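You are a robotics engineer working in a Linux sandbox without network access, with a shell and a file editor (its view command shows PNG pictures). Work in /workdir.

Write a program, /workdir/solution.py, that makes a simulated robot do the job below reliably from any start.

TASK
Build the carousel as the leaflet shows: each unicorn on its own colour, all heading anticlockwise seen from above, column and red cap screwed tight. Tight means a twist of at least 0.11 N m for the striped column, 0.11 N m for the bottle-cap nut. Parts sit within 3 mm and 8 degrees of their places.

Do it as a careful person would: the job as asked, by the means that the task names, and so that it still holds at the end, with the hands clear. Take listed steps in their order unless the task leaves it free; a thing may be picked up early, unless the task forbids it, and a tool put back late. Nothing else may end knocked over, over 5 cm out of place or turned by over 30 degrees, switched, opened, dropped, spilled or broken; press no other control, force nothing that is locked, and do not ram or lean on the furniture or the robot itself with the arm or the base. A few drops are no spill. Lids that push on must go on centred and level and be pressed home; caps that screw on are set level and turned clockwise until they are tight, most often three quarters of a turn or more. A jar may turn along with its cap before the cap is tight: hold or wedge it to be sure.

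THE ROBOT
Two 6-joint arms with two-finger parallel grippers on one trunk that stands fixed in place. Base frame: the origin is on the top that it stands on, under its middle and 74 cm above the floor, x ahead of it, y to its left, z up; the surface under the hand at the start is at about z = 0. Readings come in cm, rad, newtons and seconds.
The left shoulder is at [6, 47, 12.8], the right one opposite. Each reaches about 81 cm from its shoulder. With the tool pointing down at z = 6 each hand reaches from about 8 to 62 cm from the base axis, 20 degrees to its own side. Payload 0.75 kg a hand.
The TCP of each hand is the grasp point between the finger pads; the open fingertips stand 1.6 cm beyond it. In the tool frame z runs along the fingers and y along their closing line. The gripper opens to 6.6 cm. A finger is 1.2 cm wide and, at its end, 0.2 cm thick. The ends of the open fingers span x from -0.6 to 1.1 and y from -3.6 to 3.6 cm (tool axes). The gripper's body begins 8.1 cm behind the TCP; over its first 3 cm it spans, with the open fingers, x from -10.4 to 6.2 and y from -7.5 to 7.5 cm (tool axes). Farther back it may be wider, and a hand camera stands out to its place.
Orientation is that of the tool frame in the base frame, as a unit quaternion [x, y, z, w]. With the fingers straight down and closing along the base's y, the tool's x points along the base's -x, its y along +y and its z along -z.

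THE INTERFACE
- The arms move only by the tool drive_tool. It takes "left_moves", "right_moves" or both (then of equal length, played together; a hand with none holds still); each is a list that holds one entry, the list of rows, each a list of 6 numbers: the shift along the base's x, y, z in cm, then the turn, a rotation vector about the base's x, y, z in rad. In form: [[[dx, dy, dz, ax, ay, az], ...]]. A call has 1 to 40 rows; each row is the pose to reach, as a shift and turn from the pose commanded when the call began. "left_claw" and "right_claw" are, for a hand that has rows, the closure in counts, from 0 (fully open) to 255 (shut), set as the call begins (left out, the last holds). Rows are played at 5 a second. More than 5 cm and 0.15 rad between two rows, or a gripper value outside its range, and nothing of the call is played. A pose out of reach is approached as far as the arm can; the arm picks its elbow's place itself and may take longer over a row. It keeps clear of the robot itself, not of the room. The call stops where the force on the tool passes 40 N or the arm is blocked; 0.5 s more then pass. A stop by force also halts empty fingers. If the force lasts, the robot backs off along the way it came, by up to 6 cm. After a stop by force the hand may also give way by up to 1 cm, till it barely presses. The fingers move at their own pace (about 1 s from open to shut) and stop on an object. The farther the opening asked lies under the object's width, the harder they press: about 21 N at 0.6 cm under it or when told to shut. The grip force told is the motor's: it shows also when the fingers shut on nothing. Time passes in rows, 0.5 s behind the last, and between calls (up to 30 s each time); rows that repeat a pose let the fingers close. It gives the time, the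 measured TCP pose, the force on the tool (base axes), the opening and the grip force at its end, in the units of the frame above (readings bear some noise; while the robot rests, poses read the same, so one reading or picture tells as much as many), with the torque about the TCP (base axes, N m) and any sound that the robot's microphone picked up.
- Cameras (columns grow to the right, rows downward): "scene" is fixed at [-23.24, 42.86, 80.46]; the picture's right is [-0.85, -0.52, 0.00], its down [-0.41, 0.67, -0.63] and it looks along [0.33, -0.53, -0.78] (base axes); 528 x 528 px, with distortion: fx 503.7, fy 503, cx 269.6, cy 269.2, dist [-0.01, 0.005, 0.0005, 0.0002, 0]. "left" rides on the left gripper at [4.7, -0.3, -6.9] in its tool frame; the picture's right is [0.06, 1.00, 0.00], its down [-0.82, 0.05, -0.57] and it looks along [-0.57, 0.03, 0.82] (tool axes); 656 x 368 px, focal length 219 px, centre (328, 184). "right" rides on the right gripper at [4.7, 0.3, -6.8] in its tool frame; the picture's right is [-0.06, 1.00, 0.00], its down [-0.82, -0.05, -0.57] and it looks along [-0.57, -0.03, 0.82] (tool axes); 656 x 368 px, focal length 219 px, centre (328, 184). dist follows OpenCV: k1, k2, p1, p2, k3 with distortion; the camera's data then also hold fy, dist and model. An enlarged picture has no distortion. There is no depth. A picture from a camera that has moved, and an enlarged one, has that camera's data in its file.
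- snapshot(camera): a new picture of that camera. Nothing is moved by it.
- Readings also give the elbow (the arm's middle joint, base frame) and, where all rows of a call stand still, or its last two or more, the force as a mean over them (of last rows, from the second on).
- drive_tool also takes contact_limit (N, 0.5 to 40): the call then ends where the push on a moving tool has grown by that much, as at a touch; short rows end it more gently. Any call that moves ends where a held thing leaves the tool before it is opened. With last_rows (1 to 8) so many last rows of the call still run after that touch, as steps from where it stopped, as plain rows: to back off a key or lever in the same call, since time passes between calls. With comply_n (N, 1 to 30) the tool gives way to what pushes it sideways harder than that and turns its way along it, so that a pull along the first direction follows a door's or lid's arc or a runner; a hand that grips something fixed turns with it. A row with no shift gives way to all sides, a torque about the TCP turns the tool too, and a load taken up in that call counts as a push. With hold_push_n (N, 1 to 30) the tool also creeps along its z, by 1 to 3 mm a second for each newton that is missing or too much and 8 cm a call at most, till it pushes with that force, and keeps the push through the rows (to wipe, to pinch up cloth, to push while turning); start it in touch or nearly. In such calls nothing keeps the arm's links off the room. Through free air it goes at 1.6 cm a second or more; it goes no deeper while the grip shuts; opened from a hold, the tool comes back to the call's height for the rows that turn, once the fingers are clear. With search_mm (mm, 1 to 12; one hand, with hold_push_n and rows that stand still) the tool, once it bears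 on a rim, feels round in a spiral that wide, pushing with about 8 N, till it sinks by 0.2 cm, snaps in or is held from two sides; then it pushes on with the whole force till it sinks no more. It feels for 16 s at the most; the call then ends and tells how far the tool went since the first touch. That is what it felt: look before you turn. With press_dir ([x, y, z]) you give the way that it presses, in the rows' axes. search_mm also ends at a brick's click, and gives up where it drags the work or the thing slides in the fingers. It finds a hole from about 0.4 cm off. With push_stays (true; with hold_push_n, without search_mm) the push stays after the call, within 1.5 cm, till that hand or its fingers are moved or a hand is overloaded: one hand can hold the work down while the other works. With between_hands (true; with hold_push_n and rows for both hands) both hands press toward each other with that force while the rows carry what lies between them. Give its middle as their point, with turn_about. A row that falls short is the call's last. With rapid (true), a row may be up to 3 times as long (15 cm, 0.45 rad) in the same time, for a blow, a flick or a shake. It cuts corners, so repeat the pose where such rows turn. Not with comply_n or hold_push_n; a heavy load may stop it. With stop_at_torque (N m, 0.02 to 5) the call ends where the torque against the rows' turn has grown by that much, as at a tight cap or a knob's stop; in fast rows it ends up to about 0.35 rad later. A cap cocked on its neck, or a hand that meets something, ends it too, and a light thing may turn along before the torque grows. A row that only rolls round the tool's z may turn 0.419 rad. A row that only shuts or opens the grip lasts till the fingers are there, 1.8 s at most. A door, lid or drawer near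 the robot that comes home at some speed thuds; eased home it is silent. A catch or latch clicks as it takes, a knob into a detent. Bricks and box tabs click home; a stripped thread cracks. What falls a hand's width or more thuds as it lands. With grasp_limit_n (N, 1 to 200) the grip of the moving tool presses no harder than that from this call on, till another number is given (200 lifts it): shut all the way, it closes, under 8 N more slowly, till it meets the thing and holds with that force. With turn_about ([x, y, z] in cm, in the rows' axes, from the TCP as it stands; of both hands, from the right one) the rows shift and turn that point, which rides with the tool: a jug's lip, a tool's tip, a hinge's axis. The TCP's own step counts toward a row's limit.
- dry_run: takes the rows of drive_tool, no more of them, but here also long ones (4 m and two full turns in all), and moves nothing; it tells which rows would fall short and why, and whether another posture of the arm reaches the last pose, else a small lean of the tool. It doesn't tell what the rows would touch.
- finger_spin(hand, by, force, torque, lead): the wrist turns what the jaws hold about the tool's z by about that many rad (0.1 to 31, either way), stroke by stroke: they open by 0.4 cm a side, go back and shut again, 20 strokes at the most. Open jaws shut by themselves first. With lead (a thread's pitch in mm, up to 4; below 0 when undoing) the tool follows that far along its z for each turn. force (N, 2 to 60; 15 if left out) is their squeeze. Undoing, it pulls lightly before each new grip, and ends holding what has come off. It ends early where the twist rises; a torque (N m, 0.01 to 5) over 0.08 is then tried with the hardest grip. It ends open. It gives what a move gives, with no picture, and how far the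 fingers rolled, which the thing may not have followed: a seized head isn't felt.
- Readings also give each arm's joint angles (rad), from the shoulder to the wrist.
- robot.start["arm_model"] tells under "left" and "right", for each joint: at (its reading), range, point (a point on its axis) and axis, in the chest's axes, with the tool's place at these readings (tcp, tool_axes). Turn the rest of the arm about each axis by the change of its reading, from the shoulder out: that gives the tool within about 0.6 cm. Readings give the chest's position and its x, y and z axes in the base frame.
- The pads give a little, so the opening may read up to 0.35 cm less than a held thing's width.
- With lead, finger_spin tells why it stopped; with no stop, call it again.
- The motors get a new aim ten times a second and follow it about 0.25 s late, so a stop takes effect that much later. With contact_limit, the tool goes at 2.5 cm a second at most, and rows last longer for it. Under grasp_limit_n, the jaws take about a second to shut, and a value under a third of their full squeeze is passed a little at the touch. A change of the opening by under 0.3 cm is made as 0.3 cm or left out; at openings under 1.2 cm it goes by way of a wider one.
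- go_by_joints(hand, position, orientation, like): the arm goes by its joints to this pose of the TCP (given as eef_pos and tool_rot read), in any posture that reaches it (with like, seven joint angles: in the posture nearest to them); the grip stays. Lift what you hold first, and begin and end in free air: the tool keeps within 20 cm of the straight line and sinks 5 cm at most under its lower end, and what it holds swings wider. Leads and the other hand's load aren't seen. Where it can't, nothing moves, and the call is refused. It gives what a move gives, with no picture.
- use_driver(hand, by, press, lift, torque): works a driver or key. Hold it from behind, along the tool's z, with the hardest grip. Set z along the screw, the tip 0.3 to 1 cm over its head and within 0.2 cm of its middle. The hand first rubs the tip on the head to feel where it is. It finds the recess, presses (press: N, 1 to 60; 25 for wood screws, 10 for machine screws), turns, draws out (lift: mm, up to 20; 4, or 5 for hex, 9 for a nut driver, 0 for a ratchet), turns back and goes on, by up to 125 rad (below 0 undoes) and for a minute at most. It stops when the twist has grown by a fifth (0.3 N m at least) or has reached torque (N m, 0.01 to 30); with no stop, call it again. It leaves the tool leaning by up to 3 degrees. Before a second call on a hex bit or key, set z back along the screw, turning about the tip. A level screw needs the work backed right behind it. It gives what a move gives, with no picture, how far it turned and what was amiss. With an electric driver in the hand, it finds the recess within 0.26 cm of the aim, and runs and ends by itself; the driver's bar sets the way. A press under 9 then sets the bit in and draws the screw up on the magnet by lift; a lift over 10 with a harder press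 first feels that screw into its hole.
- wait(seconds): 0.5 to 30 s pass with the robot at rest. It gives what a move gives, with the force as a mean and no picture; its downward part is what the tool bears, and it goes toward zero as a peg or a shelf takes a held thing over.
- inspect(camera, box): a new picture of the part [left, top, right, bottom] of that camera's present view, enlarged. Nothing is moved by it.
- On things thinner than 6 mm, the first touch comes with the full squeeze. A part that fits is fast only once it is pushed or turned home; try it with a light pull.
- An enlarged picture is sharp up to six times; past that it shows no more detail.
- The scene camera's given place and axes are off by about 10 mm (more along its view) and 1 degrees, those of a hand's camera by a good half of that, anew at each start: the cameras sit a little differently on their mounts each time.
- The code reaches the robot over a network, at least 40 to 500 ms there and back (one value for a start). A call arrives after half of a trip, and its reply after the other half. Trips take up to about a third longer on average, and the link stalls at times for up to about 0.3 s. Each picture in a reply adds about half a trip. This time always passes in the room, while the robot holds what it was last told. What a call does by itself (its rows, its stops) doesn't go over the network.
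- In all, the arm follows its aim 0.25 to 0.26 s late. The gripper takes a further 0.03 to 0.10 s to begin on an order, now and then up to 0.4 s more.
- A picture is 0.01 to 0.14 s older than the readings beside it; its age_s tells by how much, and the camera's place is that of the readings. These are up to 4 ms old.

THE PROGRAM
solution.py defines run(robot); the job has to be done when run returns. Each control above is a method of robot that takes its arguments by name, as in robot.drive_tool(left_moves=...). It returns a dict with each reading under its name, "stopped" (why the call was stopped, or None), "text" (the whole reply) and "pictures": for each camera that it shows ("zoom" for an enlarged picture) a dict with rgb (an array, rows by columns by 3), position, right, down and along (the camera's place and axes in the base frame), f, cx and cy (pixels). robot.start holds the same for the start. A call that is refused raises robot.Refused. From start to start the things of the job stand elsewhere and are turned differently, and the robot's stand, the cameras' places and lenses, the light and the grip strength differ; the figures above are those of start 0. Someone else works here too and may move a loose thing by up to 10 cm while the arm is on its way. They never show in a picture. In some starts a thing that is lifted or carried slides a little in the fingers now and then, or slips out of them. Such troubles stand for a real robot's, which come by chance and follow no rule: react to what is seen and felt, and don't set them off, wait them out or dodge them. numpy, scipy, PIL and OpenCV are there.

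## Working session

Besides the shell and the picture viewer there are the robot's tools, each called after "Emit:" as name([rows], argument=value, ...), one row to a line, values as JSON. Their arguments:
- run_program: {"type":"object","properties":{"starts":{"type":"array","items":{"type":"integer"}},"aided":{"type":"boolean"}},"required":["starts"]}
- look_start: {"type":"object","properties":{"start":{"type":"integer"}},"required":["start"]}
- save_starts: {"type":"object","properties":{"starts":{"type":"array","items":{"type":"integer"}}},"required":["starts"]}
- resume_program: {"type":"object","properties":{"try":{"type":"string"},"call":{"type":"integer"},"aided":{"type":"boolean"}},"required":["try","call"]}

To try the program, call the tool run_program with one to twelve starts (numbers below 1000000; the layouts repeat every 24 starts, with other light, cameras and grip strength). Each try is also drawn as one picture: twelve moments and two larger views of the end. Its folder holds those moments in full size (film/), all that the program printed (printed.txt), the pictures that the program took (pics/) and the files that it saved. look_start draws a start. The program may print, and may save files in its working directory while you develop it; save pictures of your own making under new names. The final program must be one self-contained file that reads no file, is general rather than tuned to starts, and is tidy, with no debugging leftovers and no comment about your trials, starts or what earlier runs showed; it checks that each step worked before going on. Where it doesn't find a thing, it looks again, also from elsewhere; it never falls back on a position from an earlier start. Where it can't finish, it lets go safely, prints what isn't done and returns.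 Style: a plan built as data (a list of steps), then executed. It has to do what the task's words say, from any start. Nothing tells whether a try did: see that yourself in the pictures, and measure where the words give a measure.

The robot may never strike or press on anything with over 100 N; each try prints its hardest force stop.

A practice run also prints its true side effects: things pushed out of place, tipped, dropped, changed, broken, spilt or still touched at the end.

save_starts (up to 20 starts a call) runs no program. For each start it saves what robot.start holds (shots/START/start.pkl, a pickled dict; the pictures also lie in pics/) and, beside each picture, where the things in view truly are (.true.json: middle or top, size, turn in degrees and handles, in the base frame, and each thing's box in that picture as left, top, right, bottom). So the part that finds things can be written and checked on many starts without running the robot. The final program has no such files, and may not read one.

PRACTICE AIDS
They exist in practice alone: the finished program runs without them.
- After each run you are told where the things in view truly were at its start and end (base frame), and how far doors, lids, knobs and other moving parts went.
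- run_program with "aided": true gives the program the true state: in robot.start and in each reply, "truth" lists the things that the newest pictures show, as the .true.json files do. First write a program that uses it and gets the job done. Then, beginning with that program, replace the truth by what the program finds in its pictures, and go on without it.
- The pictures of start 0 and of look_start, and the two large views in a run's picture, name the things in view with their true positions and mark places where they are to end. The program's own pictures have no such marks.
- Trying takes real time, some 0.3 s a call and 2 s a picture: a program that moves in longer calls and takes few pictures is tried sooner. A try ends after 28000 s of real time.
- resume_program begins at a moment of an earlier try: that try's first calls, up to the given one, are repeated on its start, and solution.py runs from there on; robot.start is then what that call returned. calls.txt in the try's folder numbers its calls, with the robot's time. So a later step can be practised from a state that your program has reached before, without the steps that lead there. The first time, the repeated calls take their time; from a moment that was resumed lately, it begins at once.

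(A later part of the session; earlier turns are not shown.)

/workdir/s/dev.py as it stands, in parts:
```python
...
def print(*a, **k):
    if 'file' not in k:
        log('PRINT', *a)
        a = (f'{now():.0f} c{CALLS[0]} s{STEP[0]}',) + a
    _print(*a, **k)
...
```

```bash
cd /workdir; ls runs/074_start141 runs/074_start141/pics | head -60; cat w/x_e6.py; sed -n 1,140p s/c_parts.py
```

```text
runs/074_start141:
calls.txt
film
film.png
log.txt
pics
printed.txt
shots.pkl
solution.py
stream.pkl
z_0.png
z_1.png
z_1h.png
z_2.png
z_2h.png
z_3.png
z_3h.png
z_4.png
z_4h.png
z_5.png
z_5h.png

runs/074_start141/pics:
510_zoom.json
510_zoom.png
511_right.json
511_right.png
512_left.json
512_left.png
513_scene.json
513_scene.png
517_right.json
517_right.png
518_left.json
518_left.png
519_scene.json
519_scene.png
521_zoom.json
521_zoom.png
523_zoom.json
523_zoom.png
524_right.json
524_right.png
525_left.json
525_left.png
526_scene.json
526_scene.png
530_right.json
530_right.png
531_left.json
531_left.png
532_scene.json
532_scene.png
534_zoom.json
534_zoom.png
536_zoom.json
536_zoom.png
537_right.json
537_right.png
538_left.json
def experiment(c):
    part, arm = c.cap, c.holder()
    side_view(c, arm, part)
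    for k, a in enumerate((0, 60, 45, 45, 60, 60)):
        if a:
            c.close(arm, part)
            turn(c, arm, part, np.radians(a), 12)
            zoom(c, arm, part, f'{k}h')
        c.let_go(arm)
        zoom(c, arm, part, f'{k}')
        log(k, tru(c, arm))


# ---------------------------------------------------------------- the parts
# Each has its origin in the middle of its underside. level is where that lies in the finished carousel.

COLOURS = ['pink', 'yellow', 'green', 'blue', 'purple']  # the deck's fields, anticlockwise
STUD = .39
TIP = 1.6  # the fingertips, beyond the grasp point
SQUASH = .7  # how much thinner a unicorn looks between the fingers
OWN_SHRINK = .12  # keeps a part from hiding its own outline
FLOOR, SLOT_RADIUS, SLOT_TOP = .44, 5.605, 1.61  # on the deck


def rings(n, *sizes):
    return np.concatenate([ring(n) * radius + z * UP for radius, z in sizes])


def stud_outline(low, top, eye):
    end = circle(.29, top, 16, '!wood').facing(eye, -1, .2)
    return flanks(STUD, low + .3, top - .2, eye, 20, '!wood') + [end]


def bore_outline(top):
    return [circle(.44, top - .11, 20, darker=1), circle(.56, top, 20, 'wood', 'wood', weight=.3)]


class Part:
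    """A part made of upright cylinders: radius, bottom, top, and the place of the axis if it is off the middle."""
    name, solids, level, turns, lean = '', [], 0., [0], .03
    thread, wobble = 0., (.03, .03, .001)  # how far it screws down; how far off its turn may be once it is on
    flat, play = False, (.35, (.06, .06, .03))  # play: how far off its pose in the fingers may be
    feel, bite = [(0, -.8)], .35  # its way in (to the side, up) from where it begins to engage; how deep it must get
    asides = [0]  # how far to the side the hand goes for a look at it
    width, hold, pitches = 0., (0, 0, 0), [0]  # between the pads; the pad's point that meets the axis, and how high

    def __init__(self):
        self.T, self.held = None, False
        self.cylinders = [(solid + (0, 0))[:5] for solid in self.solids]
        self.skin = np.concatenate([ring(int(7 + 4 * r)) * r + [x, y, z] for r, low, high, x, y in self.cylinders
                                    for z in np.linspace(low, high, int((high - low) / (1 + r / 2)) + 2)])

    @property
    def size(self):
        return np.ptp(self.skin, axis=0).max()

    @property
    def broad(self):
        return self.size > 13

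    @property
    def slack(self):
        """How far off a guess of its turn may be, about each of its axes."""
        return np.array([self.lean, self.lean, .3 if len(self.turns) > 1 else .001])

    @property
    def place(self):
        return self.T[:3, 3]

    def frame(self, margin=1.):
        """Points around the part, for a picture to take in."""
        return moved(self.T, self.skin + margin * np.sign(self.skin - self.skin.mean(0)))

    def grasp(self, yaw, pitch=0):
        """A tool pose, in the part's frame, for taking it."""
        x, z, height = self.hold
        return hand_pose(height * UP, yaw, pitch) @ pose((-x, 0, -z))

    def grasps(self):
        return [self.grasp(yaw, pitch) for pitch in self.pitches for yaw in range(0, 360, 8)]

    def clearance(self, grasp):
        """How far above this grasp the fingertips clear the part."""
        return max(self.skin[:, 2].max() - grasp[2, 3] + TIP, 2.5)

    def upright(self, T):
        """The upright pose in which the part is held at the same point as in T."""
        return yawed(yaw_of(T), moved(T, self.hold[2] * UP) - self.hold[2] * UP)

    def squared(self, grip):
        """The pose in the tool frame that the shutting fingers push the part into."""
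        z = unit(grip[:3, 2] * [1, 0, 1])
        x = unit(np.cross(grip[:3, 1] * [not self.flat, 1, not self.flat], z))
        return pose(grip[:3, 3] * [1, 0, 1], np.c_[x, np.cross(z, x), z])

    def distance(self, X):
        """How far points lie outside the part."""
        sides = np.array([(norm(X[:, :2] - [x, y]) - r, np.maximum(low - X[:, 2], X[:, 2] - high))
                          for r, low, high, x, y in self.cylinders])
        return (np.linalg.norm(sides.clip(0), axis=1) + sides.max(1).clip(None, 0)).min(0)

    def hides(self, X, eye, shrink=0.):
        """Whether the part stands between points and the eye."""
        way, hidden = eye - X, np.zeros(len(X), bool)
        rise = np.where(np.abs(way[:, 2]) < 1e-6, 1e-6, way[:, 2])
        for r, low, high, x, y in self.cylinders:
            enter, leave = np.sort([(z - X[:, 2]) / rise for z in (low + shrink, high - shrink)], axis=0).clip(0, 1)
            off = X[:, :2] - [x, y]
            nearest = np.clip(-(off * way[:, :2]).sum(1) / (norm(way[:, :2]) ** 2 + 1e-9), enter, leave)
            hidden |= (leave > enter) & (norm(off + way[:, :2] * nearest[:, None]) < r - shrink)
        return hidden

    def outline(self, eye):
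        edges = merged(self.edges(eye))
        hidden = self.hides(np.concatenate([edge.X for edge in edges]), eye, OWN_SHRINK)
        for edge, gone in zip(edges, np.split(hidden, np.cumsum([len(edge.X) for edge in edges]))):
            edge.shown &= ~gone
        return edges


class Base(Part):
    name, solids = 'base', [(8, 0, 1.8), (7.7, 1.8, 2.2), (7.18, 2.2, 2.7), (6.9, 2.7, 3.03), (STUD + .15, 3.03, 7.6)]
    spots = [(rings(6, (3, 3), (6, 3)), 'wood', 1), (rings(16, (7.4, 2.2)), 'wood', 1),
             (rings(20, (9.2, 1.5)), '!wood', .85)]

    def edges(self, eye):
        upper = rounded_rim(7.18, 3.03, .44, eye, 90, 'wood', '!wood')
        behind = upper.X + (upper.X - eye) * ((upper.X[:, 2] - 2.1) / (eye[2] - upper.X[:, 2]))[:, None]
        upper.shown &= norm(behind[:, :2]) > 8
        return [rounded_rim(8, 2.2, .445, eye, 90, 'wood', '!wood'), upper,
                circle(7.18, 2.2, 70, 'wood', 'wood', weight=.3).facing(eye, 1, .3),
                circle(STUD, 3.03, 12, '!wood', 'wood', weight=.5).facing(eye)] + stud_outline(3.03, 7.6, eye)

    def outline(self, eye):
        edges = self.edges(eye)
        for edge in edges[:3]:
            edge.shown &= ~self.hides(edge.X, eye, OWN_SHRINK)
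        return edges


class Spacer(Part):
    name, solids, level, lean = 'spacer', [(1.3, 0, 1.4)], 3.03, .3
    width, hold, pitches = 2.6, (.35, 1, .95), [0, 15, 30]
    spots = [(rings(6, (.2, 1.25)), 'hole', .9), (rings(10, (.95, 1.4)), 'wood', 1),
             (rings(10, (.95, 1.4)), '!hole', .9)]

    def edges(self, eye):
        return [circle(1.3, 1.4, 50, 'wood'), circle(1.3, 0, 50, 'wood', weight=.4).facing(eye, 1, .1),
                *flanks(1.3, .1, 1.3, eye, 8, 'wood'), *bore_outline(1.4)]
```

```bash
cd /workdir; head -c 1500 runs/074_start141/calls.txt; echo; tail -5 runs/074_start141/calls.txt; grep -rl "heard" runs/*/log.txt runs/*/printed.txt runs/*/calls.txt 2>/dev/null | head; grep -rhiE "thud|click|crack|sound" runs/*/log.txt runs/*/printed.txt runs/*/calls.txt 2>/dev/null | head -5 | cut -c1-300
```

```text
1 0.8 s go_by_joints
2 4.4 s drive_tool
3 5.2 s go_by_joints
4 8.9 s drive_tool
5 9.0 s snapshot
6 10.7 s drive_tool
7 10.8 s inspect
8 12.4 s drive_tool
9 12.5 s inspect
10 17.2 s drive_tool
11 19.9 s drive_tool
12 20.0 s snapshot
13 22.4 s drive_tool
14 22.5 s inspect
15 26.1 s drive_tool
16 26.2 s inspect
17 32.1 s drive_tool
18 33.5 s drive_tool
19 33.6 s inspect
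20 38.9 s drive_tool
21 39.0 s inspect
22 42.3 s drive_tool
23 42.4 s snapshot
24 44.1 s drive_tool
25 44.1 s inspect
26 45.6 s drive_tool
27 45.7 s inspect
28 50.4 s drive_tool
29 53.1 s drive_tool
30 53.2 s inspect
31 55.9 s drive_tool
32 56.0 s inspect
33 59.2 s drive_tool
34 59.3 s inspect
35 63.1 s drive_tool
36 63.2 s inspect
37 67.9 s drive_tool
38 68.0 s inspect
39 74.4 s drive_tool
40 79.2 s drive_tool
41 79.3 s inspect
42 85.0 s drive_tool
43 85.1 s inspect
44 88.6 s drive_tool
45 90.8 s drive_tool
46 90.9 s inspect
47 94.9 s drive_tool
48 95.0 s inspect
49 100.6 s drive_tool
50 105.2 s drive_tool
51 105.3 s inspect
52 110.0 s drive_tool
53 110.1 s inspect
54 113.7 s drive_tool
55 115.6 s drive_tool
56 115.9 s inspect
57 120.1 s drive_tool
58 120.2 s inspect
59 125.8 s drive_tool
60 130.4 s drive_tool
61 130.5 s inspect
62 134.9 s drive_tool
63 135.0 s inspect
64 138.6 s drive_tool
65 164.3 s dry_run
66 167.7 s drive_tool
67 167.8 s inspect
68 169.5 s drive_tool
69 170.9 s drive_tool
70 172.5 s drive_tool
71 172.6 s inspect
72 174.6 s drive_tool
73 176.6 s drive_tool
74 179.4 s drive_tool
75 179.5 s ins
523 862.1 s drive_tool
524 862.2 s inspect
525 862.4 s snapshot
526 862.5 s snapshot
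527 862.6 s snapshot
runs/047_start24/log.txt
506 c242 STOPPED left ['put_on', 'release', 'let_go', 'set_opening', 'command'] None F [2.9, -6.8, 3.2] M [0.29, -0.05, -0.11] open 1.98 ['heard: thud']
```

```bash
cd /workdir/w; python - <<'E'
import cv2,numpy as np
ims=[cv2.imread(f'../runs/074_start141/z_{k}.png') for k in range(6)]
print(ims[0].shape)
top=np.hstack(ims[:3]); bot=np.hstack(ims[3:])
cv2.imwrite('o.png',np.vstack([top,bot]))
E
sed -n 140,342p ../s/c_parts.py | grep -nE "class |name, solids|level|thread|width" 
```

```text
(368, 656, 3)
2:class Deck(Part):
3:    name, level, turns = 'deck', 4.43, range(0, 360, 15)
4:    width, hold, pitches = 2.8, (.35, 1, 1.45), [0, 15]
37:class Column(Part):
38:    name, solids, level = 'column', [(1.25, 0, 8.5), (STUD, 8.5, 12.4)], 6.5
39:    width, hold, thread = 2.5, (.25, 0, 7), .5
49:class Canopy(Part):
50:    name, level = 'canopy', 13.27
51:    width, hold, pitches, feel, bite = 2.7, (.35, 1, 4.15), [15, 25], [(0, -2.7)], 2.2
73:class Cap(Part):
74:    name, solids, level, lean = 'cap', [(1.5, 0, 1.4)], 18.07, .3
75:    width, hold, pitches, thread, bite = 3, (.3, 1, .95), [0, 15, 30, 37], .4, .22
83:class Unicorn(Part):
85:    turns, width, hold, asides = range(0, 360, 15), .35, (.35, .8, 4.1), [4.5, -4.5]
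161:class Trunk(Part):
162:    name, solids = 'trunk', [(5.7, 0, 8), (3.3, 8, 56), (8.5, 0, 16, 4, 47), (8.5, 0, 16, 4, -47)]
```

View /workdir/w/o.png

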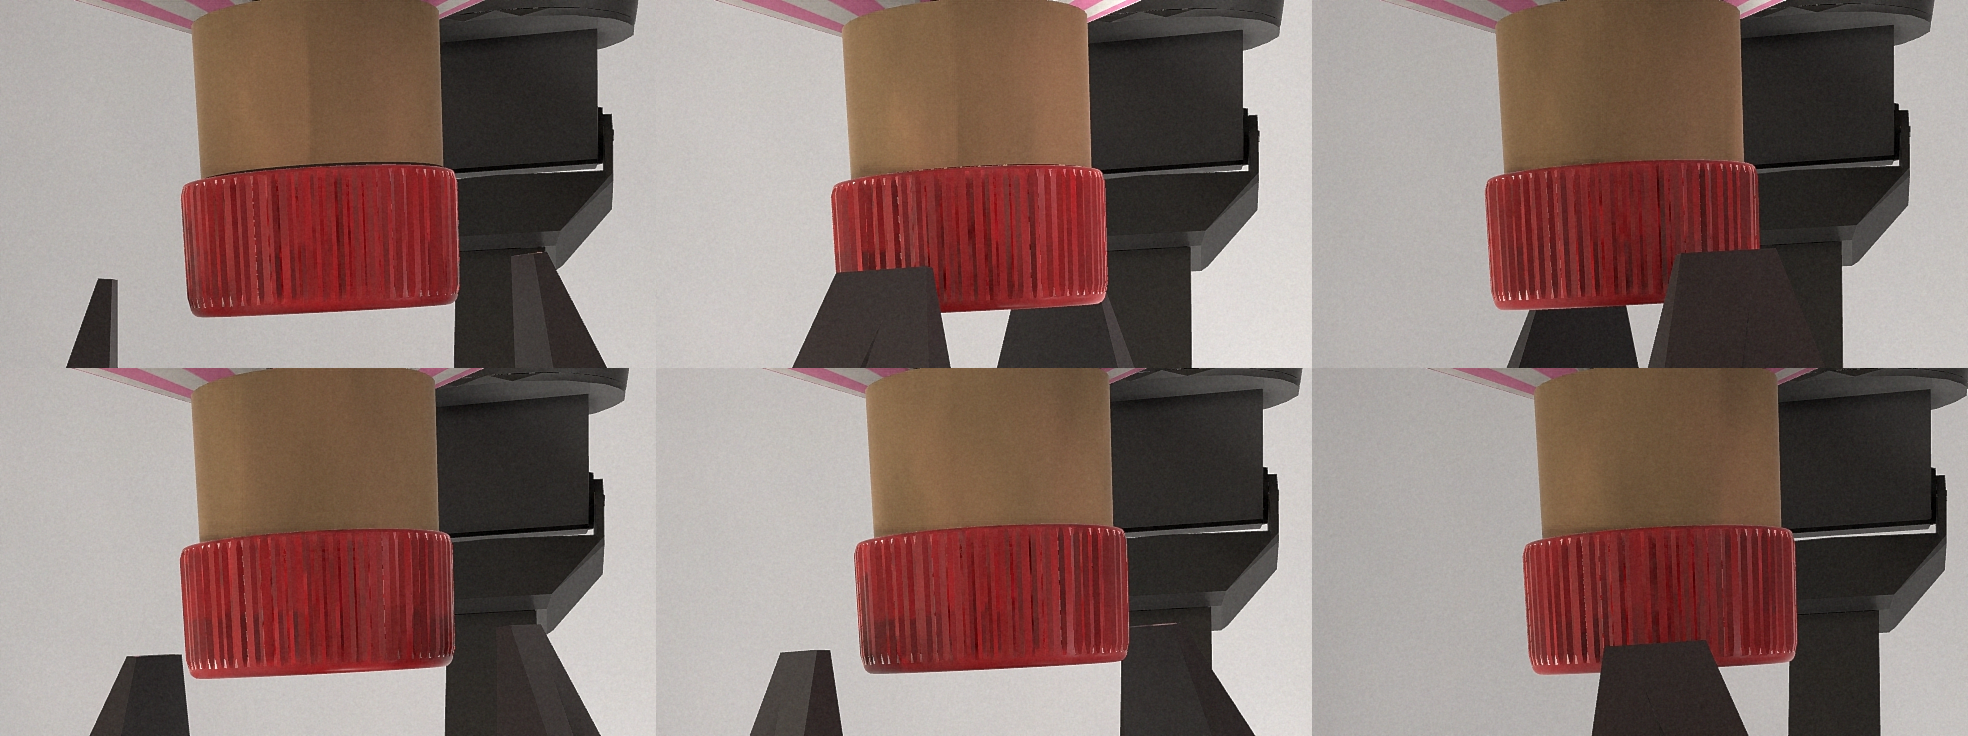

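```bash
cd /workdir; sed -n 174,224p s/c_parts.py; cat start0/pics/000_scene.true.json 2>/dev/null | head -50; ls start0/pics shots/0 2>/dev/null
```

```text
class Column(Part):
    name, solids, level = 'column', [(1.25, 0, 8.5), (STUD, 8.5, 12.4)], 6.5
    width, hold, thread = 2.5, (.25, 0, 7), .5
    side = np.outer(np.linspace(.8, 6.5, 13), UP)
    spots = [(side, 'purple', .6), (side, '!purple', .3), (rings(8, (.9, 8.5)), 'wood', .9),
             (rings(10, (2.4, 8.5)), '!purple', .85)]

    def edges(self, eye):
        return [circle(1.235, 8.5, 40, 'wood'), circle(1.235, 0, 40, 'wood', weight=.5).facing(eye, 1, .05),
                *flanks(1.255, .6, 8, eye, 40, 'purple white'), *stud_outline(8.5, 12.4, eye)]


class Canopy(Part):
    name, level = 'canopy', 13.27
    width, hold, pitches, feel, bite = 2.7, (.35, 1, 4.15), [15, 25], [(0, -2.7)], 2.2
    solids = [(7.2, 0, .96), (5.2, .96, 1.7), (3.2, 1.7, 2.5), (1.348, 2.5, 4.8)]
    roof = np.r_[rings(17, (3.5, 2.4)), rings(23, (6.3, 1.3))]
    spots = [(roof, 'pink', .6), (roof, '!pink', .35), (roof, 'pink white', 1), (rings(6, (.95, 4.8)), 'wood ribs', .9),
             (rings(14, (8.3, .5)), '!pink', 1)]

    def edges(self, eye):
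        apex, slope, stripes = 3.7 * UP, .381, 'pink white'
        rim, distance = circle(7.2, .96, 120, stripes, '!pink'), max(norm(eye[:2]), 1e-6)
        rim.shown &= slope * rim.out @ eye + eye[2] > apex[2]
        edges = [rim, circle(7.2, 0, 90, stripes, '!pink').facing(eye, 1, .3),
                 *flanks(7.2, .05, .7, eye, 14, stripes, '!pink'), circle(1.348, 4.8, 40, 'wood'),
                 circle(1.348, 3.19, 30, 'wood', stripes, weight=.5).facing(eye),
                 *flanks(1.348, 3.4, 4.7, eye, 6, 'wood', '!wood'), *bore_outline(4.8)]
        cosine = (apex[2] - eye[2]) / slope / distance
        for sign in (-1, 1) if abs(cosine) < .9 else ():
            u = bearing(np.degrees(np.arctan2(eye[1], eye[0]) + sign * np.arccos(cosine)))
            down = u - slope * UP
            edges.append(line(apex + 1.6 * down, apex + 7 * down, 24, unit(slope * u + UP), stripes, '!pink'))
        return edges


class Cap(Part):
    name, solids, level, lean = 'cap', [(1.5, 0, 1.4)], 18.07, .3
    width, hold, pitches, thread, bite = 3, (.3, 1, .95), [0, 15, 30, 37], .4, .22
    spots = [(rings(4, (.4, 1.4), (1.1, 1.4)), 'red', 1), (rings(10, (2.6, .7)), '!red', .9)]

    def edges(self, eye):
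        return [rounded_rim(1.47, 1.4, .1, eye, 50, 'ribs', '!red'), circle(1.5, 0, 50, 'ribs', '!red').facing(eye),
                *flanks(1.5, .1, 1.2, eye, 12, 'ribs', '!red')]


class Unicorn(Part):
    """A flat figure on a stick, heading along its x."""
    turns, width, hold, asides = range(0, 360, 15), .35, (.35, .8, 4.1), [4.5, -4.5]
shots/0:
pics
start.pkl

start0/pics:
000_left.json
000_left.png
000_right.json
000_right.png
000_scene.json
000_scene.png
```

```bash
cd /workdir/w; python - <<'E'
import cv2,numpy as np,json,glob
ims=[cv2.imread(f'../runs/074_start141/z_{k}.png').astype(np.float32) for k in range(6)]
def g(i): return cv2.cvtColor(i,cv2.COLOR_BGR2GRAY)
def match(a,b,box,up=8):
    x0,y0,x1,y1=box
    A=cv2.resize(a,None,fx=up,fy=up,interpolation=cv2.INTER_CUBIC);B=cv2.resize(b,None,fx=up,fy=up,interpolation=cv2.INTER_CUBIC)
    t=A[y0*up:y1*up,x0*up:x1*up]
    X0,Y0=max(x0-45,0)*up,max(y0-14,0)*up
    r=cv2.matchTemplate(B[Y0:(y1+14)*up,X0:(x1+45)*up],t,cv2.TM_CCOEFF_NORMED)
    _,m,_,l=cv2.minMaxLoc(r); return round((l[0]+X0)/up-x0,1),round((l[1]+Y0)/up-y0,1),round(m,2)
for k in range(6):
    red=lambda i:np.clip(i[...,2]-i[...,1],0,60)
    print(k,'bg',match(g(ims[0]),g(ims[k]),(560,100,620,200)),'cap low-left',match(red(ims[0]),red(ims[k]),(172,165,200,200)),'cone',match(g(ims[0]),g(ims[k]),(150,16,205,50)))
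E
```

```text
0 bg (0.0, 0.0, 1.0) cap low-left (0.0, 0.0, 1.0) cone (0.0, 0.0, 1.0)
1 bg (-10.5, 0.8, 0.98) cap low-left (-5.8, 0.0, 1.0) cone (-5.6, 3.2, 0.99)
2 bg (-15.5, -4.2, 0.97) cap low-left (-7.9, -5.5, 1.0) cone (-7.9, -0.1, 0.99)
3 bg (-9.0, -3.4, 0.97) cap low-left (-1.0, -4.6, 1.0) cone (-0.4, 1.1, 0.99)
4 bg (9.4, -8.0, 0.99) cap low-left (17.5, -9.4, 1.0) cone (17.8, -3.9, 0.99)
5 bg (21.2, -6.5, 0.96) cap low-left (29.9, -8.2, 1.0) cone (30.1, -2.6, 0.98)
```

```bash
cd /workdir/runs; for r in 065_start138 065_start139 065_start132; do echo "=== $r"; awk '/== cap screwed/{f=1} f' $r/log.txt | grep -vE "settle|relax|refit|register|watch" | cut -c1-600; done; cat ../w/x_undo.py
```

```text
=== 065_start138
693 c398 == cap screwed tight
710 c407 take right cap grip [0.31, 0.0, 2.02] [-0.0, -0.0, -1.0] F [2.7, 11.2, 4.5] M [-0.07, 0.19, -0.03] open 2.93
721 c411 spin False 2.79 push 15.00
734 c418 regrip [17.85, -0.13, 18.5] yaw -0.0 tilt [0.0, -0.0] TRUE [17.8, -0.1, 19.0] -133.0 0
746 c422 spin False 2.79 push 15.00
758 c429 regrip [17.92, -0.08, 18.41] yaw -0.0 tilt [0.0, -0.0] TRUE [17.8, -0.1, 18.9] -93.0 0
770 c433 spin False 2.79 push 15.00
780 c439 regrip [17.94, -0.08, 18.28] yaw -0.0 tilt [0.1, -0.0] TRUE [17.9, 0.0, 18.8] -54.0 0
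792 c443 spin False 2.79 push 15.00
803 c449 regrip [17.91, -0.13, 18.21] yaw 0.0 tilt [0.0, -0.0] TRUE [17.8, -0.1, 18.7] -5.0 0
808 c451 STOPPED right ['carry_out', 'carry_out', 'screw', 'spin', 'command'] stopped in row 12 (right hand): the torque grew by the amount asked; the commanded pose is now the measured one F [-2.2, -6.9, -0.2] M [0.34, 0.02, -0.26] open 2.93 []
810 c453 spin True -1.21 push 15.00
816 c458 regrip [17.93, -0.12, 18.24] yaw -0.0 tilt [-0.1, 0.1] TRUE [17.9, -0.1, 18.7] -96.0 0
822 c464 wring 0.35 [(-0.0, -2.789), (0.19, -2.756), (0.2, -2.709), (0.35, -2.667), (0.36, -2.609), (0.02, -2.608)]
835 c471 search canopy 1 [0.77, 0.62] [17.67, -0.26, 13.28] yaw -0.0 tilt [-0.0, 0.1] 
839 c473 fit_seated 0.90 [-0.02, 0.05, 0.05] [-1.6, 0.8, -0.0]
839 c473 check_seat cap 1x[#84 sh 0.90 sup 59 d [-0.02, 0.05, 0.05] [-1.6, 0.8, -0.0]] [17.96, -0.33, 18.14] yaw -15.0 tilt [-0.2, 0.4] TRUE [17.9, -0.1, 18.7] -101.0 0 base TRUE [17.9, -0.1, 3.8] 180.0 0
839 c473 == undo
856 c482 take left cap grip [0.34, 0.0, 1.96] [-0.0, -0.0, -1.0] F [3.3, -11.3, 2.9] M [0.28, 0.32, -0.04] open 2.91
864 c487 regrip [17.7, -0.13, 18.21] yaw -0.0 tilt [0.2, 0.1] TRUE [17.9, -0.1, 18.7] -101.0 0
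866 c490 W cap 0.23 q 1.0 nut -101.0 z18.7 col 89.0 z12.7 car 180.0 z3.8
867 c492 W cap 0.21 q 1.6 nut -101.0 z18.7 col 90.0 z12.7 car 180.0 z3.8
868 c494 W cap 0.23 q 2.6 nut -100.0 z18.7 col 91.0 z12.7 car 180.0 z3.8
869 c496 W cap 0.25 q 3.2 nut -99.0 z18.7 col 91.0 z12.7 car 180.0 z3.8
870 c498 W cap 0.26 q 4.4 nut -98.0 z18.7 col 92.0 z12.7 car 180.0 z3.8
872 c500 W cap 0.28 q 5.2 nut -98.0 z18.7 col 93.0 z12.7 car 180.0 z3.8
872 c502 W cap 0.26 q 6.1 nut -97.0 z18.7 col 94.0 z12.7 car 180.0 z3.8
874 c504 W cap 0.24 q 6.6 nut -96.0 z18.7 col 94.0 z12.7 car -180.0 z3.8
875 c506 W cap 0.20 q 7.7 nut -95.0 z18.7 col 95.0 z12.7 car -180.0 z3.8
876 c508 W cap 0.25 q 8.6 nut -95.0 z18.7 col 96.0 z12.7 car -180.0 z3.8
877 c510 W cap 0.24 q 9.2 nut -94.0 z18.7 col 96.0 z12.7 car -180.0 z3.8
878 c512 W cap 0.23 q 10.3 nut -93.0 z18.7 col 97.0 z12.7 car -180.0 z3.8
879 c514 W cap 0.24 q 11.4 nut -92.0 z18.7 col 98.0 z12.7 car -180.0 z3.8
880 c516 W cap 0.24 q 12.1 nut -91.0 z18.7 col 99.0 z12.7 car -180.0 z3.8
881 c518 W cap 0.21 q 12.7 nut -91.0 z18.7 col 100.0 z12.7 car -180.0 z3.8
882 c520 W cap 0.18 q 14.0 nut -89.0 z18.7 col 101.0 z12.7 car -180.0 z3.8
883 c522 W cap 0.21 q 14.7 nut -89.0 z18.7 col 101.0 z12.7 car -180.0 z3.8
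884 c524 W cap 0.23 q 15.5 nut -88.0 z18.7 col 102.0 z12.7 car -180.0 z3.8
885 c526 W cap 0.17 q 16.6 nut -87.0 z18.7 col 103.0 z12.7 car -180.0 z3.8
886 c528 W cap 0.14 q 17.4 nut -86.0 z18.7 col 104.0 z12.7 car -180.0 z3.8
888 c530 W cap 0.17 q 20.0 nut -84.0 z18.7 col 106.0 z12.7 car -180.0 z3.8
888 c532 W cap 0.16 q 22.2 nut -82.0 z18.7 col 108.0 z12.7 car -180.0 z3.8
890 c534 W cap 0.13 q 24.6 nut -79.0 z18.7 col 111.0 z12.7 car -180.0 z3.8
891 c536 W cap 0.09 q 26.7 nut -77.0 z18.7 col 113.0 z12.7 car -180.0 z3.8
892 c538 W cap 0.09 q 29.2 nut -75.0 z18.7 col 115.0 z12.7 car -180.0 z3.8
893 c540 W cap 0.06 q 31.4 nut -73.0 z18.7 col 117.0 z12.7 car -180.0 z3.8
894 c542 W cap 0.09 q 33.7 nut -70.0 z18.7 col 120.0 z12.7 car -180.0 z3.8
895 c544 W cap 0.10 q 36.1 nut -68.0 z18.7 col 122.0 z12.7 car -180.0 z3.8
896 c546 W cap 0.11 q 38.5 nut -66.0 z18.7 col 124.0 z12.7 car -180.0 z3.8
897 c548 W cap 0.03 q 40.8 nut -63.0 z18.7 col 127.0 z12.7 car -180.0 z3.8
898 c550 W cap 0.03 q 42.9 nut -61.0 z18.7 col 129.0 z12.7 car -180.0 z3.8
899 c552 W cap 0.07 q 45.2 nut -59.0 z18.7 col 131.0 z12.7 car -180.0 z3.8
900 c554 W cap 0.07 q 47.5 nut -57.0 z18.7 col 133.0 z12.7 car -180.0 z3.8
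901 c556 W cap 0.06 q 49.7 nut -55.0 z18.7 col 135.0 z12.7 car -180.0 z3.8
902 c558 W cap 0.05 q 51.9 nut -53.0 z18.7 col 137.0 z12.7 car -180.0 z3.8
904 c560 W cap 0.11 q 54.4 nut -50.0 z18.7 col 140.0 z12.7 car -180.0 z3.8
904 c562 W cap 0.08 q 56.9 nut -48.0 z18.7 col 142.0 z12.7 car -180.0 z3.8
913 c567 == hands clear
913 c567 PRINT The carousel is built.
913 c567 PRINT wall 1018 peak MB 170
=== 065_start139
766 c396 == cap screwed tight
786 c406 take right cap grip [0.34, 0.0, 1.99] [-0.0, -0.0, -1.0] F [3.8, 14.5, 5.8] M [-0.48, -0.04, 0.1] open 2.93
798 c410 spin False 2.79 push 15.00
807 c415 regrip [16.6, -2.29, 18.49] yaw -0.0 tilt [0.1, -0.0] TRUE [16.5, -2.1, 19.0] 130.0 0
819 c419 spin False 2.79 push 15.00
828 c424 regrip [16.62, -2.3, 18.38] yaw -0.0 tilt [-0.1, 0.0] TRUE [16.5, -2.1, 18.9] 170.0 0
840 c428 spin False 2.79 push 15.00
850 c433 regrip [16.6, -2.25, 18.27] yaw -0.0 tilt [0.1, -0.1] TRUE [16.5, -2.1, 18.8] -151.0 0
863 c436 STOPPED right ['carry_out', 'carry_out', 'screw', 'spin', 'command'] stopped in row 16 (right hand): the torque grew by the amount asked; the commanded pose is now the measured one F [1.1, 8.1, 7.4] M [-0.33, 0.1, -0.1] open 2.84 []
865 c438 spin True 2.75 push 15.00
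875 c443 regrip [16.62, -2.3, 18.23] yaw -0.0 tilt [-0.1, 0.1] TRUE [16.5, -2.1, 18.7] -98.0 0
880 c447 wring 0.23 [(-0.02, -2.794), (0.23, -2.763), (0.27, -2.714), (0.04, -2.712)]
894 c454 search canopy 1 [0.81, 0.76] [16.42, -2.28, 13.27] yaw 0.0 tilt [-0.1, 0.0] 
899 c456 fit_seated 1.00 [0.03, 0.02, 0.06] [-0.9, 1.0, -0.0]
899 c456 check_seat cap 1x[#81 sh 1.00 sup 65 d [0.03, 0.02, 0.06] [-0.9, 1.0, -0.0]] [16.62, -2.33, 18.15] yaw -75.0 tilt [-0.1, 0.4] TRUE [16.5, -2.1, 18.7] -98.0 0 base TRUE [16.5, -2.1, 3.8] -7.0 0
899 c456 == undo
920 c466 take right cap grip [0.29, 0.0, 1.75] [-0.0, 0.0, -1.0] F [0.6, 2.9, 0.8] M [0.14, 0.01, -0.01] open 2.94
928 c471 regrip [16.4, -2.69, 18.21] yaw -0.0 tilt [0.1, -0.0] TRUE [16.5, -2.1, 18.7] -98.0 0
931 c474 W cap 0.06 q -1.2 nut -97.0 z18.7 col 89.0 z12.7 car -7.0 z3.8
932 c476 W cap 0.04 q -1.9 nut -96.0 z18.7 col 89.0 z12.7 car -7.0 z3.8
934 c478 W cap 0.04 q -2.9 nut -95.0 z18.7 col 89.0 z12.7 car -7.0 z3.8
935 c480 W cap 0.08 q -3.7 nut -94.0 z18.7 col 89.0 z12.7 car -7.0 z3.8
937 c482 W cap 0.06 q -4.3 nut -94.0 z18.7 col 89.0 z12.7 car -7.0 z3.8
938 c484 W cap 0.05 q -5.5 nut -93.0 z18.7 col 89.0 z12.7 car -7.0 z3.8
940 c486 W cap 0.12 q -6.0 nut -92.0 z18.7 col 89.0 z12.7 car -7.0 z3.8
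941 c488 W cap 0.05 q -7.0 nut -91.0 z18.7 col 89.0 z12.7 car -7.0 z3.8
943 c490 W cap 0.10 q -7.7 nut -90.0 z18.7 col 89.0 z12.7 car -7.0 z3.8
944 c492 W cap 0.04 q -8.9 nut -89.0 z18.7 col 89.0 z12.7 car -7.0 z3.8
946 c494 W cap 0.11 q -9.7 nut -88.0 z18.7 col 89.0 z12.7 car -7.0 z3.8
947 c496 W cap 0.03 q -10.3 nut -87.0 z18.7 col 89.0 z12.7 car -7.0 z3.8
949 c498 W cap 0.08 q -11.4 nut -86.0 z18.7 col 89.0 z12.7 car -7.0 z3.8
950 c500 W cap 0.03 q -12.3 nut -85.0 z18.7 col 89.0 z12.7 car -7.0 z3.8
952 c502 W cap 0.03 q -12.9 nut -84.0 z18.7 col 89.0 z12.7 car -7.0 z3.8
953 c504 W cap 0.06 q -14.0 nut -83.0 z18.7 col 89.0 z12.7 car -7.0 z3.8
955 c506 W cap 0.06 q -14.7 nut -82.0 z18.7 col 89.0 z12.7 car -7.0 z3.8
956 c508 W cap 0.10 q -15.6 nut -81.0 z18.7 col 89.0 z12.7 car -7.0 z3.8
958 c510 W cap 0.03 q -16.3 nut -81.0 z18.7 col 89.0 z12.7 car -7.0 z3.8
960 c512 W cap 0.11 q -17.7 nut -79.0 z18.7 col 89.0 z12.7 car -7.0 z3.8
961 c514 W cap 0.09 q -19.8 nut -77.0 z18.7 col 89.0 z12.7 car -7.0 z3.8
963 c516 W cap 0.07 q -22.2 nut -74.0 z18.7 col 89.0 z12.7 car -7.0 z3.8
964 c518 W cap 0.07 q -24.1 nut -72.0 z18.7 col 89.0 z12.7 car -7.0 z3.8
966 c520 W cap 0.11 q -26.3 nut -65.0 z18.7 col 89.0 z12.7 car -7.0 z3.8
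967 c522 W cap 0.11 q -28.8 nut -63.0 z18.7 col 89.0 z12.7 car -7.0 z3.8
969 c524 W cap 0.08 q -30.9 nut -60.0 z18.7 col 89.0 z12.7 car -7.0 z3.8
970 c526 W cap 0.07 q -33.3 nut -58.0 z18.7 col 89.0 z12.7 car -7.0 z3.8
972 c528 W cap 0.11 q -35.8 nut -55.0 z18.7 col 89.0 z12.7 car -7.0 z3.8
973 c530 W cap 0.12 q -37.7 nut -53.0 z18.7 col 89.0 z12.7 car -7.0 z3.8
975 c532 W cap 0.13 q -40.3 nut -50.0 z18.7 col 89.0 z12.7 car -7.0 z3.8
976 c534 W cap 0.05 q -42.6 nut -48.0 z18.7 col 89.0 z12.7 car -7.0 z3.8
978 c536 W cap 0.07 q -44.9 nut -46.0 z18.7 col 89.0 z12.7 car -7.0 z3.8
979 c538 W cap 0.07 q -47.3 nut -44.0 z18.7 col 89.0 z12.7 car -7.0 z3.8
981 c540 W cap 0.08 q -49.5 nut -42.0 z18.7 col 91.0 z12.7 car -7.0 z3.8
982 c542 W cap 0.10 q -51.7 nut -40.0 z18.7 col 91.0 z12.7 car -7.0 z3.8
984 c544 W cap 0.05 q -53.8 nut -37.0 z18.7 col 91.0 z12.7 car -7.0 z3.8
985 c546 W cap 0.02 q -56.0 nut -35.0 z18.7 col 91.0 z12.7 car -7.0 z3.8
995 c551 == hands clear
995 c551 PRINT The carousel is built.
995 c551 PRINT wall 1135 peak MB 170
=== 065_start132
880 c411 == cap screwed tight
908 c422 take right cap grip [0.39, -0.0, 2.2] [0.01, -0.0, -1.0] F [-0.2, -3.1, -0.1] M [0.21, -0.08, 0.03] open 2.93
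921 c426 spin False 2.79 push 15.00
932 c431 regrip [20.64, -0.35, 18.48] yaw -0.0 tilt [-0.1, 0.1] TRUE [19.9, -0.5, 19.0] -13.0 0
945 c435 spin False 2.79 push 15.00
956 c440 regrip [20.68, -0.45, 18.36] yaw -0.0 tilt [-0.0, 0.0] TRUE [20.0, -0.6, 18.9] 24.0 0
969 c444 spin False 2.79 push 15.00
982 c450 regrip [20.68, -0.43, 18.27] yaw -0.0 tilt [0.1, -0.1] TRUE [20.0, -0.6, 18.8] 65.0 0
996 c453 STOPPED right ['carry_out', 'carry_out', 'screw', 'spin', 'command'] stopped in row 16 (right hand): the torque grew by the amount asked; the commanded pose is now the measured one F [-6.3, -19.5, -6.0] M [0.46, -0.12, -0.01] open 2.88 []
998 c455 spin True 2.77 push 15.00
1009 c460 regrip [20.67, -0.51, 18.21] yaw -0.0 tilt [0.0, -0.0] TRUE [20.0, -0.7, 18.7] 108.0 0
1014 c464 wring 0.21 [(0.0, -2.789), (0.23, -2.756), (0.21, -2.71), (-0.07, -2.704)]
1030 c471 search canopy 1 [0.79, 0.83] [20.66, -0.8, 13.29] yaw 0.0 tilt [-0.1, -0.1] 
1036 c473 fit_seated 0.80 [-0.01, 0.06, 0.07] [-1.3, 1.1, 0.0]
1036 c473 check_seat cap 1x[#85 sh 0.80 sup 53 d [-0.01, 0.06, 0.07] [-1.3, 1.1, 0.0]] [20.77, -0.86, 17.94] yaw -60.0 tilt [0.2, 0.1] TRUE [20.0, -0.8, 18.7] 106.0 0 base TRUE [20.0, -0.8, 3.8] -84.0 0
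1036 c473 == undo
1066 c485 take right cap grip [0.36, -0.0, 2.06] [-0.0, -0.0, -1.0] F [3.9, 10.9, 5.7] M [-0.4, 0.01, 0.05] open 2.95
1075 c490 regrip [20.43, -1.12, 18.21] yaw 0.0 tilt [-0.0, 0.0] TRUE [20.0, -0.8, 18.7] 106.0 0
1078 c493 W cap 0.08 q -1.3 nut 107.0 z18.7 col 94.0 z12.7 car -84.0 z3.8
1080 c495 W cap 0.10 q -2.2 nut 108.0 z18.7 col 94.0 z12.7 car -84.0 z3.8
1082 c497 W cap 0.04 q -2.9 nut 108.0 z18.7 col 94.0 z12.7 car -84.0 z3.8
1084 c499 W cap 0.06 q -3.5 nut 109.0 z18.7 col 94.0 z12.7 car -84.0 z3.8
1086 c501 W cap 0.04 q -5.0 nut 112.0 z18.7 col 94.0 z12.7 car -84.0 z3.8
1088 c503 W cap 0.04 q -5.3 nut 113.0 z18.7 col 94.0 z12.7 car -84.0 z3.8
1090 c505 W cap 0.04 q -6.4 nut 116.0 z18.7 col 94.0 z12.7 car -84.0 z3.8
1092 c507 W cap 0.07 q -7.2 nut 117.0 z18.7 col 94.0 z12.7 car -84.0 z3.8
1094 c509 W cap 0.05 q -8.0 nut 118.0 z18.7 col 94.0 z12.7 car -84.0 z3.8
1096 c511 W cap 0.07 q -8.8 nut 119.0 z18.7 col 94.0 z12.7 car -84.0 z3.8
1098 c513 W cap 0.03 q -9.8 nut 120.0 z18.7 col 94.0 z12.7 car -84.0 z3.8
1100 c515 W cap 0.03 q -10.7 nut 121.0 z18.7 col 94.0 z12.7 car -84.0 z3.8
1102 c517 W cap 0.09 q -11.6 nut 122.0 z18.7 col 94.0 z12.7 car -84.0 z3.8
1105 c519 W cap 0.06 q -12.4 nut 123.0 z18.7 col 94.0 z12.7 car -84.0 z3.8
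1107 c521 W cap 0.05 q -13.2 nut 124.0 z18.7 col 94.0 z12.7 car -84.0 z3.8
1109 c523 W cap 0.04 q -14.0 nut 124.0 z18.7 col 94.0 z12.7 car -84.0 z3.8
1111 c525 W cap 0.02 q -14.7 nut 125.0 z18.7 col 94.0 z12.7 car -84.0 z3.8
1113 c527 W cap 0.07 q -16.3 nut 127.0 z18.7 col 94.0 z12.7 car -84.0 z3.8
1115 c529 W cap 0.04 q -16.4 nut 127.0 z18.7 col 94.0 z12.7 car -84.0 z3.8
1117 c531 W cap 0.03 q -17.8 nut 129.0 z18.7 col 94.0 z12.7 car -84.0 z3.8
1119 c533 W cap 0.03 q -19.9 nut 131.0 z18.7 col 94.0 z12.7 car -84.0 z3.8
1121 c535 W cap 0.05 q -22.3 nut 133.0 z18.7 col 94.0 z12.7 car -84.0 z3.8
1123 c537 W cap 0.07 q -24.6 nut 136.0 z18.7 col 94.0 z12.7 car -84.0 z3.8
1125 c539 W cap 0.04 q -26.9 nut 138.0 z18.7 col 94.0 z12.7 car -84.0 z3.8
1127 c541 W cap 0.04 q -28.8 nut 140.0 z18.7 col 94.0 z12.7 car -84.0 z3.8
1129 c543 W cap 0.02 q -31.0 nut 142.0 z18.7 col 94.0 z12.7 car -84.0 z3.8
1131 c545 W cap 0.06 q -33.3 nut 145.0 z18.7 col 94.0 z12.7 car -84.0 z3.8
1133 c547 W cap 0.03 q -35.6 nut 147.0 z18.7 col 94.0 z12.7 car -84.0 z3.8
1135 c549 W cap 0.09 q -37.9 nut 149.0 z18.7 col 94.0 z12.7 car -84.0 z3.8
1137 c551 W cap 0.03 q -40.2 nut 152.0 z18.7 col 94.0 z12.7 car -84.0 z3.8
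1139 c553 W cap 0.05 q -42.6 nut 154.0 z18.7 col 94.0 z12.7 car -84.0 z3.8
1141 c555 W cap 0.05 q -44.9 nut 157.0 z18.7 col 94.0 z12.7 car -84.0 z3.8
1143 c557 W cap 0.04 q -47.2 nut 160.0 z18.7 col 94.0 z12.7 car -84.0 z3.8
1145 c559 W cap 0.03 q -49.3 nut 163.0 z18.7 col 94.0 z12.7 car -84.0 z3.8
1147 c561 W cap 0.09 q -52.1 nut 165.0 z18.7 col 94.0 z12.7 car -84.0 z3.8
1149 c563 W cap 0.03 q -54.2 nut 168.0 z18.7 col 94.0 z12.7 car -84.0 z3.8
1151 c565 W cap 0.06 q -56.2 nut 170.0 z18.7 col 94.0 z12.7 car -84.0 z3.8
1162 c570 == hands clear
1162 c570 PRINT The carousel is built.
1162 c570 PRINT wall 1302 peak MB 169

def yaws(arm):
    seen = {}
    for cam in (arm.side, 'scene'):
        for x in arm.call('snapshot', camera=cam)['truth']:
            seen[x['name']] = x
        if all(any(n in k for k in seen) for n in ('carousel base', 'column', TN[arm.load.name])):
            break
    g = lambda n: next((x for k, x in seen.items() if n in k), None)
    return ' '.join(f"{n[:3]} {x['yaw']} z{x['centre'][2]}" if x else f'{n[:3]} - -' for n in ('nut', 'column', 'carousel base') for x in [g(n)] if n != 'nut' or arm.load.name == 'cap')
def undo(c, parts):
    part = c.part = parts[0]
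    arm = c.take_to_screw(part)
    arm.wind_back = lambda: arm.command([np.r_[arm.aim[:5], 0]])
    c.regrip(arm, part)
    del arm.wind_back
    for aim in arm.circling(part.place * [1, 1, 0], -np.r_[np.arange(0, .3, .015), np.arange(.3, 1.0, .04)], 10):
        arm.command([aim] * 2)
        log('W', part.name, f"{arm.reading('wrist_torque') @ arm.tool[:3, 2]:.2f} q {np.degrees(arm.q[5]):.1f}", yaws(arm))
    arm.relax()
    log('W', part.name, 'relaxed', yaws(arm))
    c.release(arm)
    c.rest(arm)
PLAN[:] = [q for p in PLAN if 'unicorn' not in p[0] for q in ([p, ('undo', undo, p[2]), p][:3 if 'column' in p[0] else 2] if 'screwed' in p[0] else [p])]
_wr = Arm.wring
def _wring(self, *a):
    r = _wr(self, *a)
    log('W', self.load.name, 'relaxed', yaws(self))
    return r
Arm.wring = _wring
```

```bash
cd /workdir/runs; for r in 066_start141 067_start141 068_start141 069_start141; do echo "=== $r"; grep -vE "settle|relax|refit|register|watch|measure|press_to|line_up|gets_home|check_load|choose" $r/log.txt | cut -c1-500 | tail -32; done
```

```text
=== 066_start141
960 c626     nut -109 t0 [16.6, -1.8, 18.7] [18.0, 19.5] nopy -97 t0 [16.5, -1.7, 15.6] [13.2, 18.0] col -
1002 c669 SW -5 1 0.06@50.6 0.04@51.5 0.03@52.4 0.02@53.2 0.02@54.1 0.05@54.8 0.02@55.7 0.04@56.5 -0.04@57.3 0.06@58.2 0.04@59.0 0.04@60.0 0.10@60.8 0.05@61.7 0.03@62.5 0.04@63.3 0.05@64.4 0.03@65.2 0.04@65.9 0.05@66.8 0.04@67.6 -0.02@68.4 0.01@69.3 0.04@70.3 0.02@71.1 0.03@71.9 0.04@72.8 0.06@73.6 0.03@74.4 0.07@75.3 0.05@76.1 0.06@77.0 0.04@77.9 0.03@78.6 0.03@79.7 0.01@80.6 0.11@81.4 0.01@82.1 -0.03@83.0 [4.0, -16.0, 4.0]
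1002 c671     nut -142 t0 [16.8, -1.7, 19.2] [18.4, 19.9] nopy -131 t0 [16.7, -1.7, 16.1] [13.6, 18.5] col -
1016 c686 SW -5 -1 -0.05@83.0 -0.03@82.0 -0.04@81.3 -0.04@80.4 -0.03@79.6 -0.02@78.7 0.02@77.7 -0.02@76.9 -0.03@76.1 -0.03@75.3 0.00@74.3 [-3.0, 13.0, -11.0]
1016 c688     nut -133 t1 [17.0, -1.7, 20.0] [19.3, 20.8] nopy -122 t1 [16.9, -1.7, 16.9] [14.4, 19.4] col -
1023 c693 STOPPED left ['_run_code', '<module>', 'run', 'experiment'] the jaws are shut, and hold nothing F [-4.9, 16.8, -9.9] M [-0.26, -0.15, 0.04] open 0.0 []
1023 c693 time: 1022.7
left_eef_pos: [17.19, -1.42, 22.16]
left_tool_rot: [0.969, 0.248, -0.015, -0.003]
left_wrist_force: [-4.9, 16.8, -9.9]
left_mean force: [-4.15, 15.37, -8.4]
left_wrist_torque: [-0.26, -0.15, 0.04]
left_opening: 0.0
left_grasp_force: 2.4
left_joint angles: [1.332, 0.543, 0.0, 0.803, 0.031, 1.803, -1.304]
left_elbow: [10.91, 27.01, 35.4]
right_eef_pos: [19.22, -28.13, 24.04]
right_tool_rot: [-0.561, 0.827, -0.013, 0.011]
right_wrist_force: [0.6, -0.1, -0.8]
right_mean force: [-0.11, -0.3, -0.13]
right_wrist_torque: [0.0, 0.01, 0.0]
right_opening: 6.59
right_grasp_force: 0.1
right_joint angles: [0.988, -0.431, 0.0, 1.953, -0.033, 1.609, -0.206]
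right_elbow: [2.1, -52.99, 42.51]
chest position: [0.0, -0.01, 12.82]
chest axes: [[1.0, 0.0, 0.0], [0.0, 1.0, 0.0], [0.0, 0.0, 1.0]]
fingers rolled: 0.0
strokes: 0
stopped: the jaws are shut, and hold nothing
1023 c695 nut -133 t0 [17.1, -1.7, 18.7] [18.0, 19.5] nopy -122 t0 [17.1, -1.7, 15.6] [13.2, 18.0] col -
1023 c695 PRINT wall 661 peak MB 125
=== 067_start141
828 c473 nut -94 [16.5, -2.2, 18.7] nopy -83 lumn - base -113 [16.5, -2.2, 3.8]
832 c476 Traceback (most recent call last):
  File "solution.py", line 2099, in run
    experiment(c)
    ~~~~~~~~~~^^^
  File "solution.py", line 2173, in experiment
    turn(c, arm, part, -np.pi, 8)
    ~~~~^^^^^^^^^^^^^^^^^^^^^^^^^
  File "solution.py", line 2139, in turn
    aims = arm.circling(part.place * [1, 1, 0], np.linspace(0, angle, int(abs(angle) / step) + 2), push)
  File "solution.py", line 967, in circling
    raise Trouble(f'the {self.side} hand cannot turn that far')
<run_path>.Trouble: the left hand cannot turn that far

832 c476 PRINT olution.py", line 2139, in turn
    aims = arm.circling(part.place * [1, 1, 0], np.linspace(0, angle, int(abs(angle) / step) + 2), push)
  File "solution.py", line 967, in circling
    raise Trouble(f'the {self.side} hand cannot turn that far')
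<run_path>.Trouble: the left hand cannot turn that far

832 c476 PRINT wall 34 peak MB 116
=== 068_start141
828 c473 nut -94 [16.5, -2.2, 18.7] nopy -83 lumn - base -113 [16.5, -2.2, 3.8]
844 c483 regrip [16.73, -1.91, 18.28] yaw -0.0 tilt [-0.0, -0.2] TRUE [16.4, -2.1, 18.7] -94.0 0
850 c488 TURN -180 push 8 step 0.14 stop False tw -0.08 Fz 20.7 q -65 nut 86 [16.5, -2.0, 18.7] nopy 78 lumn - base -113 [16.4, -2.0, 3.8]
858 c494 push 0 F [-2.3, 7.7, -7.6] M [-0.14, 0.02, -0.01] open 2.92
861 c498 push 15 F [4.5, -16.6, 25.6] M [0.31, 0.05, -0.01] open 2.92
865 c502 push 30 F [3.0, -9.7, 26.6] M [0.08, 0.08, 0.0] open 2.83
873 c509 regrip [16.54, -2.01, 18.39] yaw 0.0 tilt [0.2, -0.0] TRUE [16.5, -1.8, 18.8] 95.0 0
873 c512 nut 95 [16.5, -1.8, 18.8] nopy 86 lumn - base -113 [16.4, -1.8, 3.8]
885 c516 Traceback (most recent call last):
  File "solution.py", line 2099, in run
    experiment(c)
    ~~~~~~~~~~^^^
  File "solution.py", line 2183, in experiment
    turn(c, arm, part, 5.5, 15, .4 / 3)
    ~~~~^^^^^^^^^^^^^^^^^^^^^^^^^^^^^^^
  File "solution.py", line 2140, in turn
    st = arm.command(aims, **k)
  File "solution.py", line 909, in command
    raise Trouble(f'the {self.load.name} slipped out of the {self.side} hand')
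<run_path>.Trouble: the cap slipped out of the left hand

885 c516 PRINT .4 / 3)
    ~~~~^^^^^^^^^^^^^^^^^^^^^^^^^^^^^^^
  File "solution.py", line 2140, in turn
    st = arm.command(aims, **k)
  File "solution.py", line 909, in command
    raise Trouble(f'the {self.load.name} slipped out of the {self.side} hand')
<run_path>.Trouble: the cap slipped out of the left hand

885 c516 PRINT wall 150 peak MB 123
=== 069_start141
663 c387 nut 46 [16.4, -2.3, 19.1] nopy -98 t4 lumn 89 base -112 [16.4, -2.3, 3.8]
678 c391 spin False -2.78 push 15.00
678 c392 nut 87 [16.4, -2.3, 19.0] nopy -98 t4 lumn 89 base -112 [16.4, -2.3, 3.8]
687 c397 regrip [16.43, -2.45, 18.55] yaw -0.0 tilt [-0.1, 0.0] TRUE [16.4, -2.3, 19.0] 87.0 0
702 c401 spin False -2.78 push 15.00
702 c402 nut 127 [16.4, -2.3, 18.9] nopy -98 t4 lumn 89 base -112 [16.4, -2.3, 3.8]
710 c407 regrip [16.39, -2.51, 18.45] yaw 0.0 tilt [0.1, -0.0] TRUE [16.4, -2.3, 18.9] 127.0 0
725 c411 spin False -2.78 push 15.00
725 c412 nut 170 [16.4, -2.3, 18.8] nopy -98 t4 lumn 89 base -112 [16.4, -2.3, 3.8]
736 c418 regrip [16.47, -2.43, 18.32] yaw 0.0 tilt [0.1, -0.0] TRUE [16.4, -2.3, 18.8] 170.0 0
743 c420 Traceback (most recent call last):
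  File "solution.py", line 2099, in run
    experiment(c)
    ~~~~~~~~~~^^^
  File "solution.py", line 2182, in experiment
    turn(c, arm, part, 4.2, 15)
    ~~~~^^^^^^^^^^^^^^^^^^^^^^^
  File "solution.py", line 2140, in turn
    st = arm.command(aims, **k)
  File "solution.py", line 909, in command
    raise Trouble(f'the {self.load.name} slipped out of the {self.side} hand')
<run_path>.Trouble: the cap slipped out of the left hand

743 c420 PRINT  part, 4.2, 15)
    ~~~~^^^^^^^^^^^^^^^^^^^^^^^
  File "solution.py", line 2140, in turn
    st = arm.command(aims, **k)
  File "solution.py", line 909, in command
    raise Trouble(f'the {self.load.name} slipped out of the {self.side} hand')
<run_path>.Trouble: the cap slipped out of the left hand

743 c420 PRINT wall 189 peak MB 129
```

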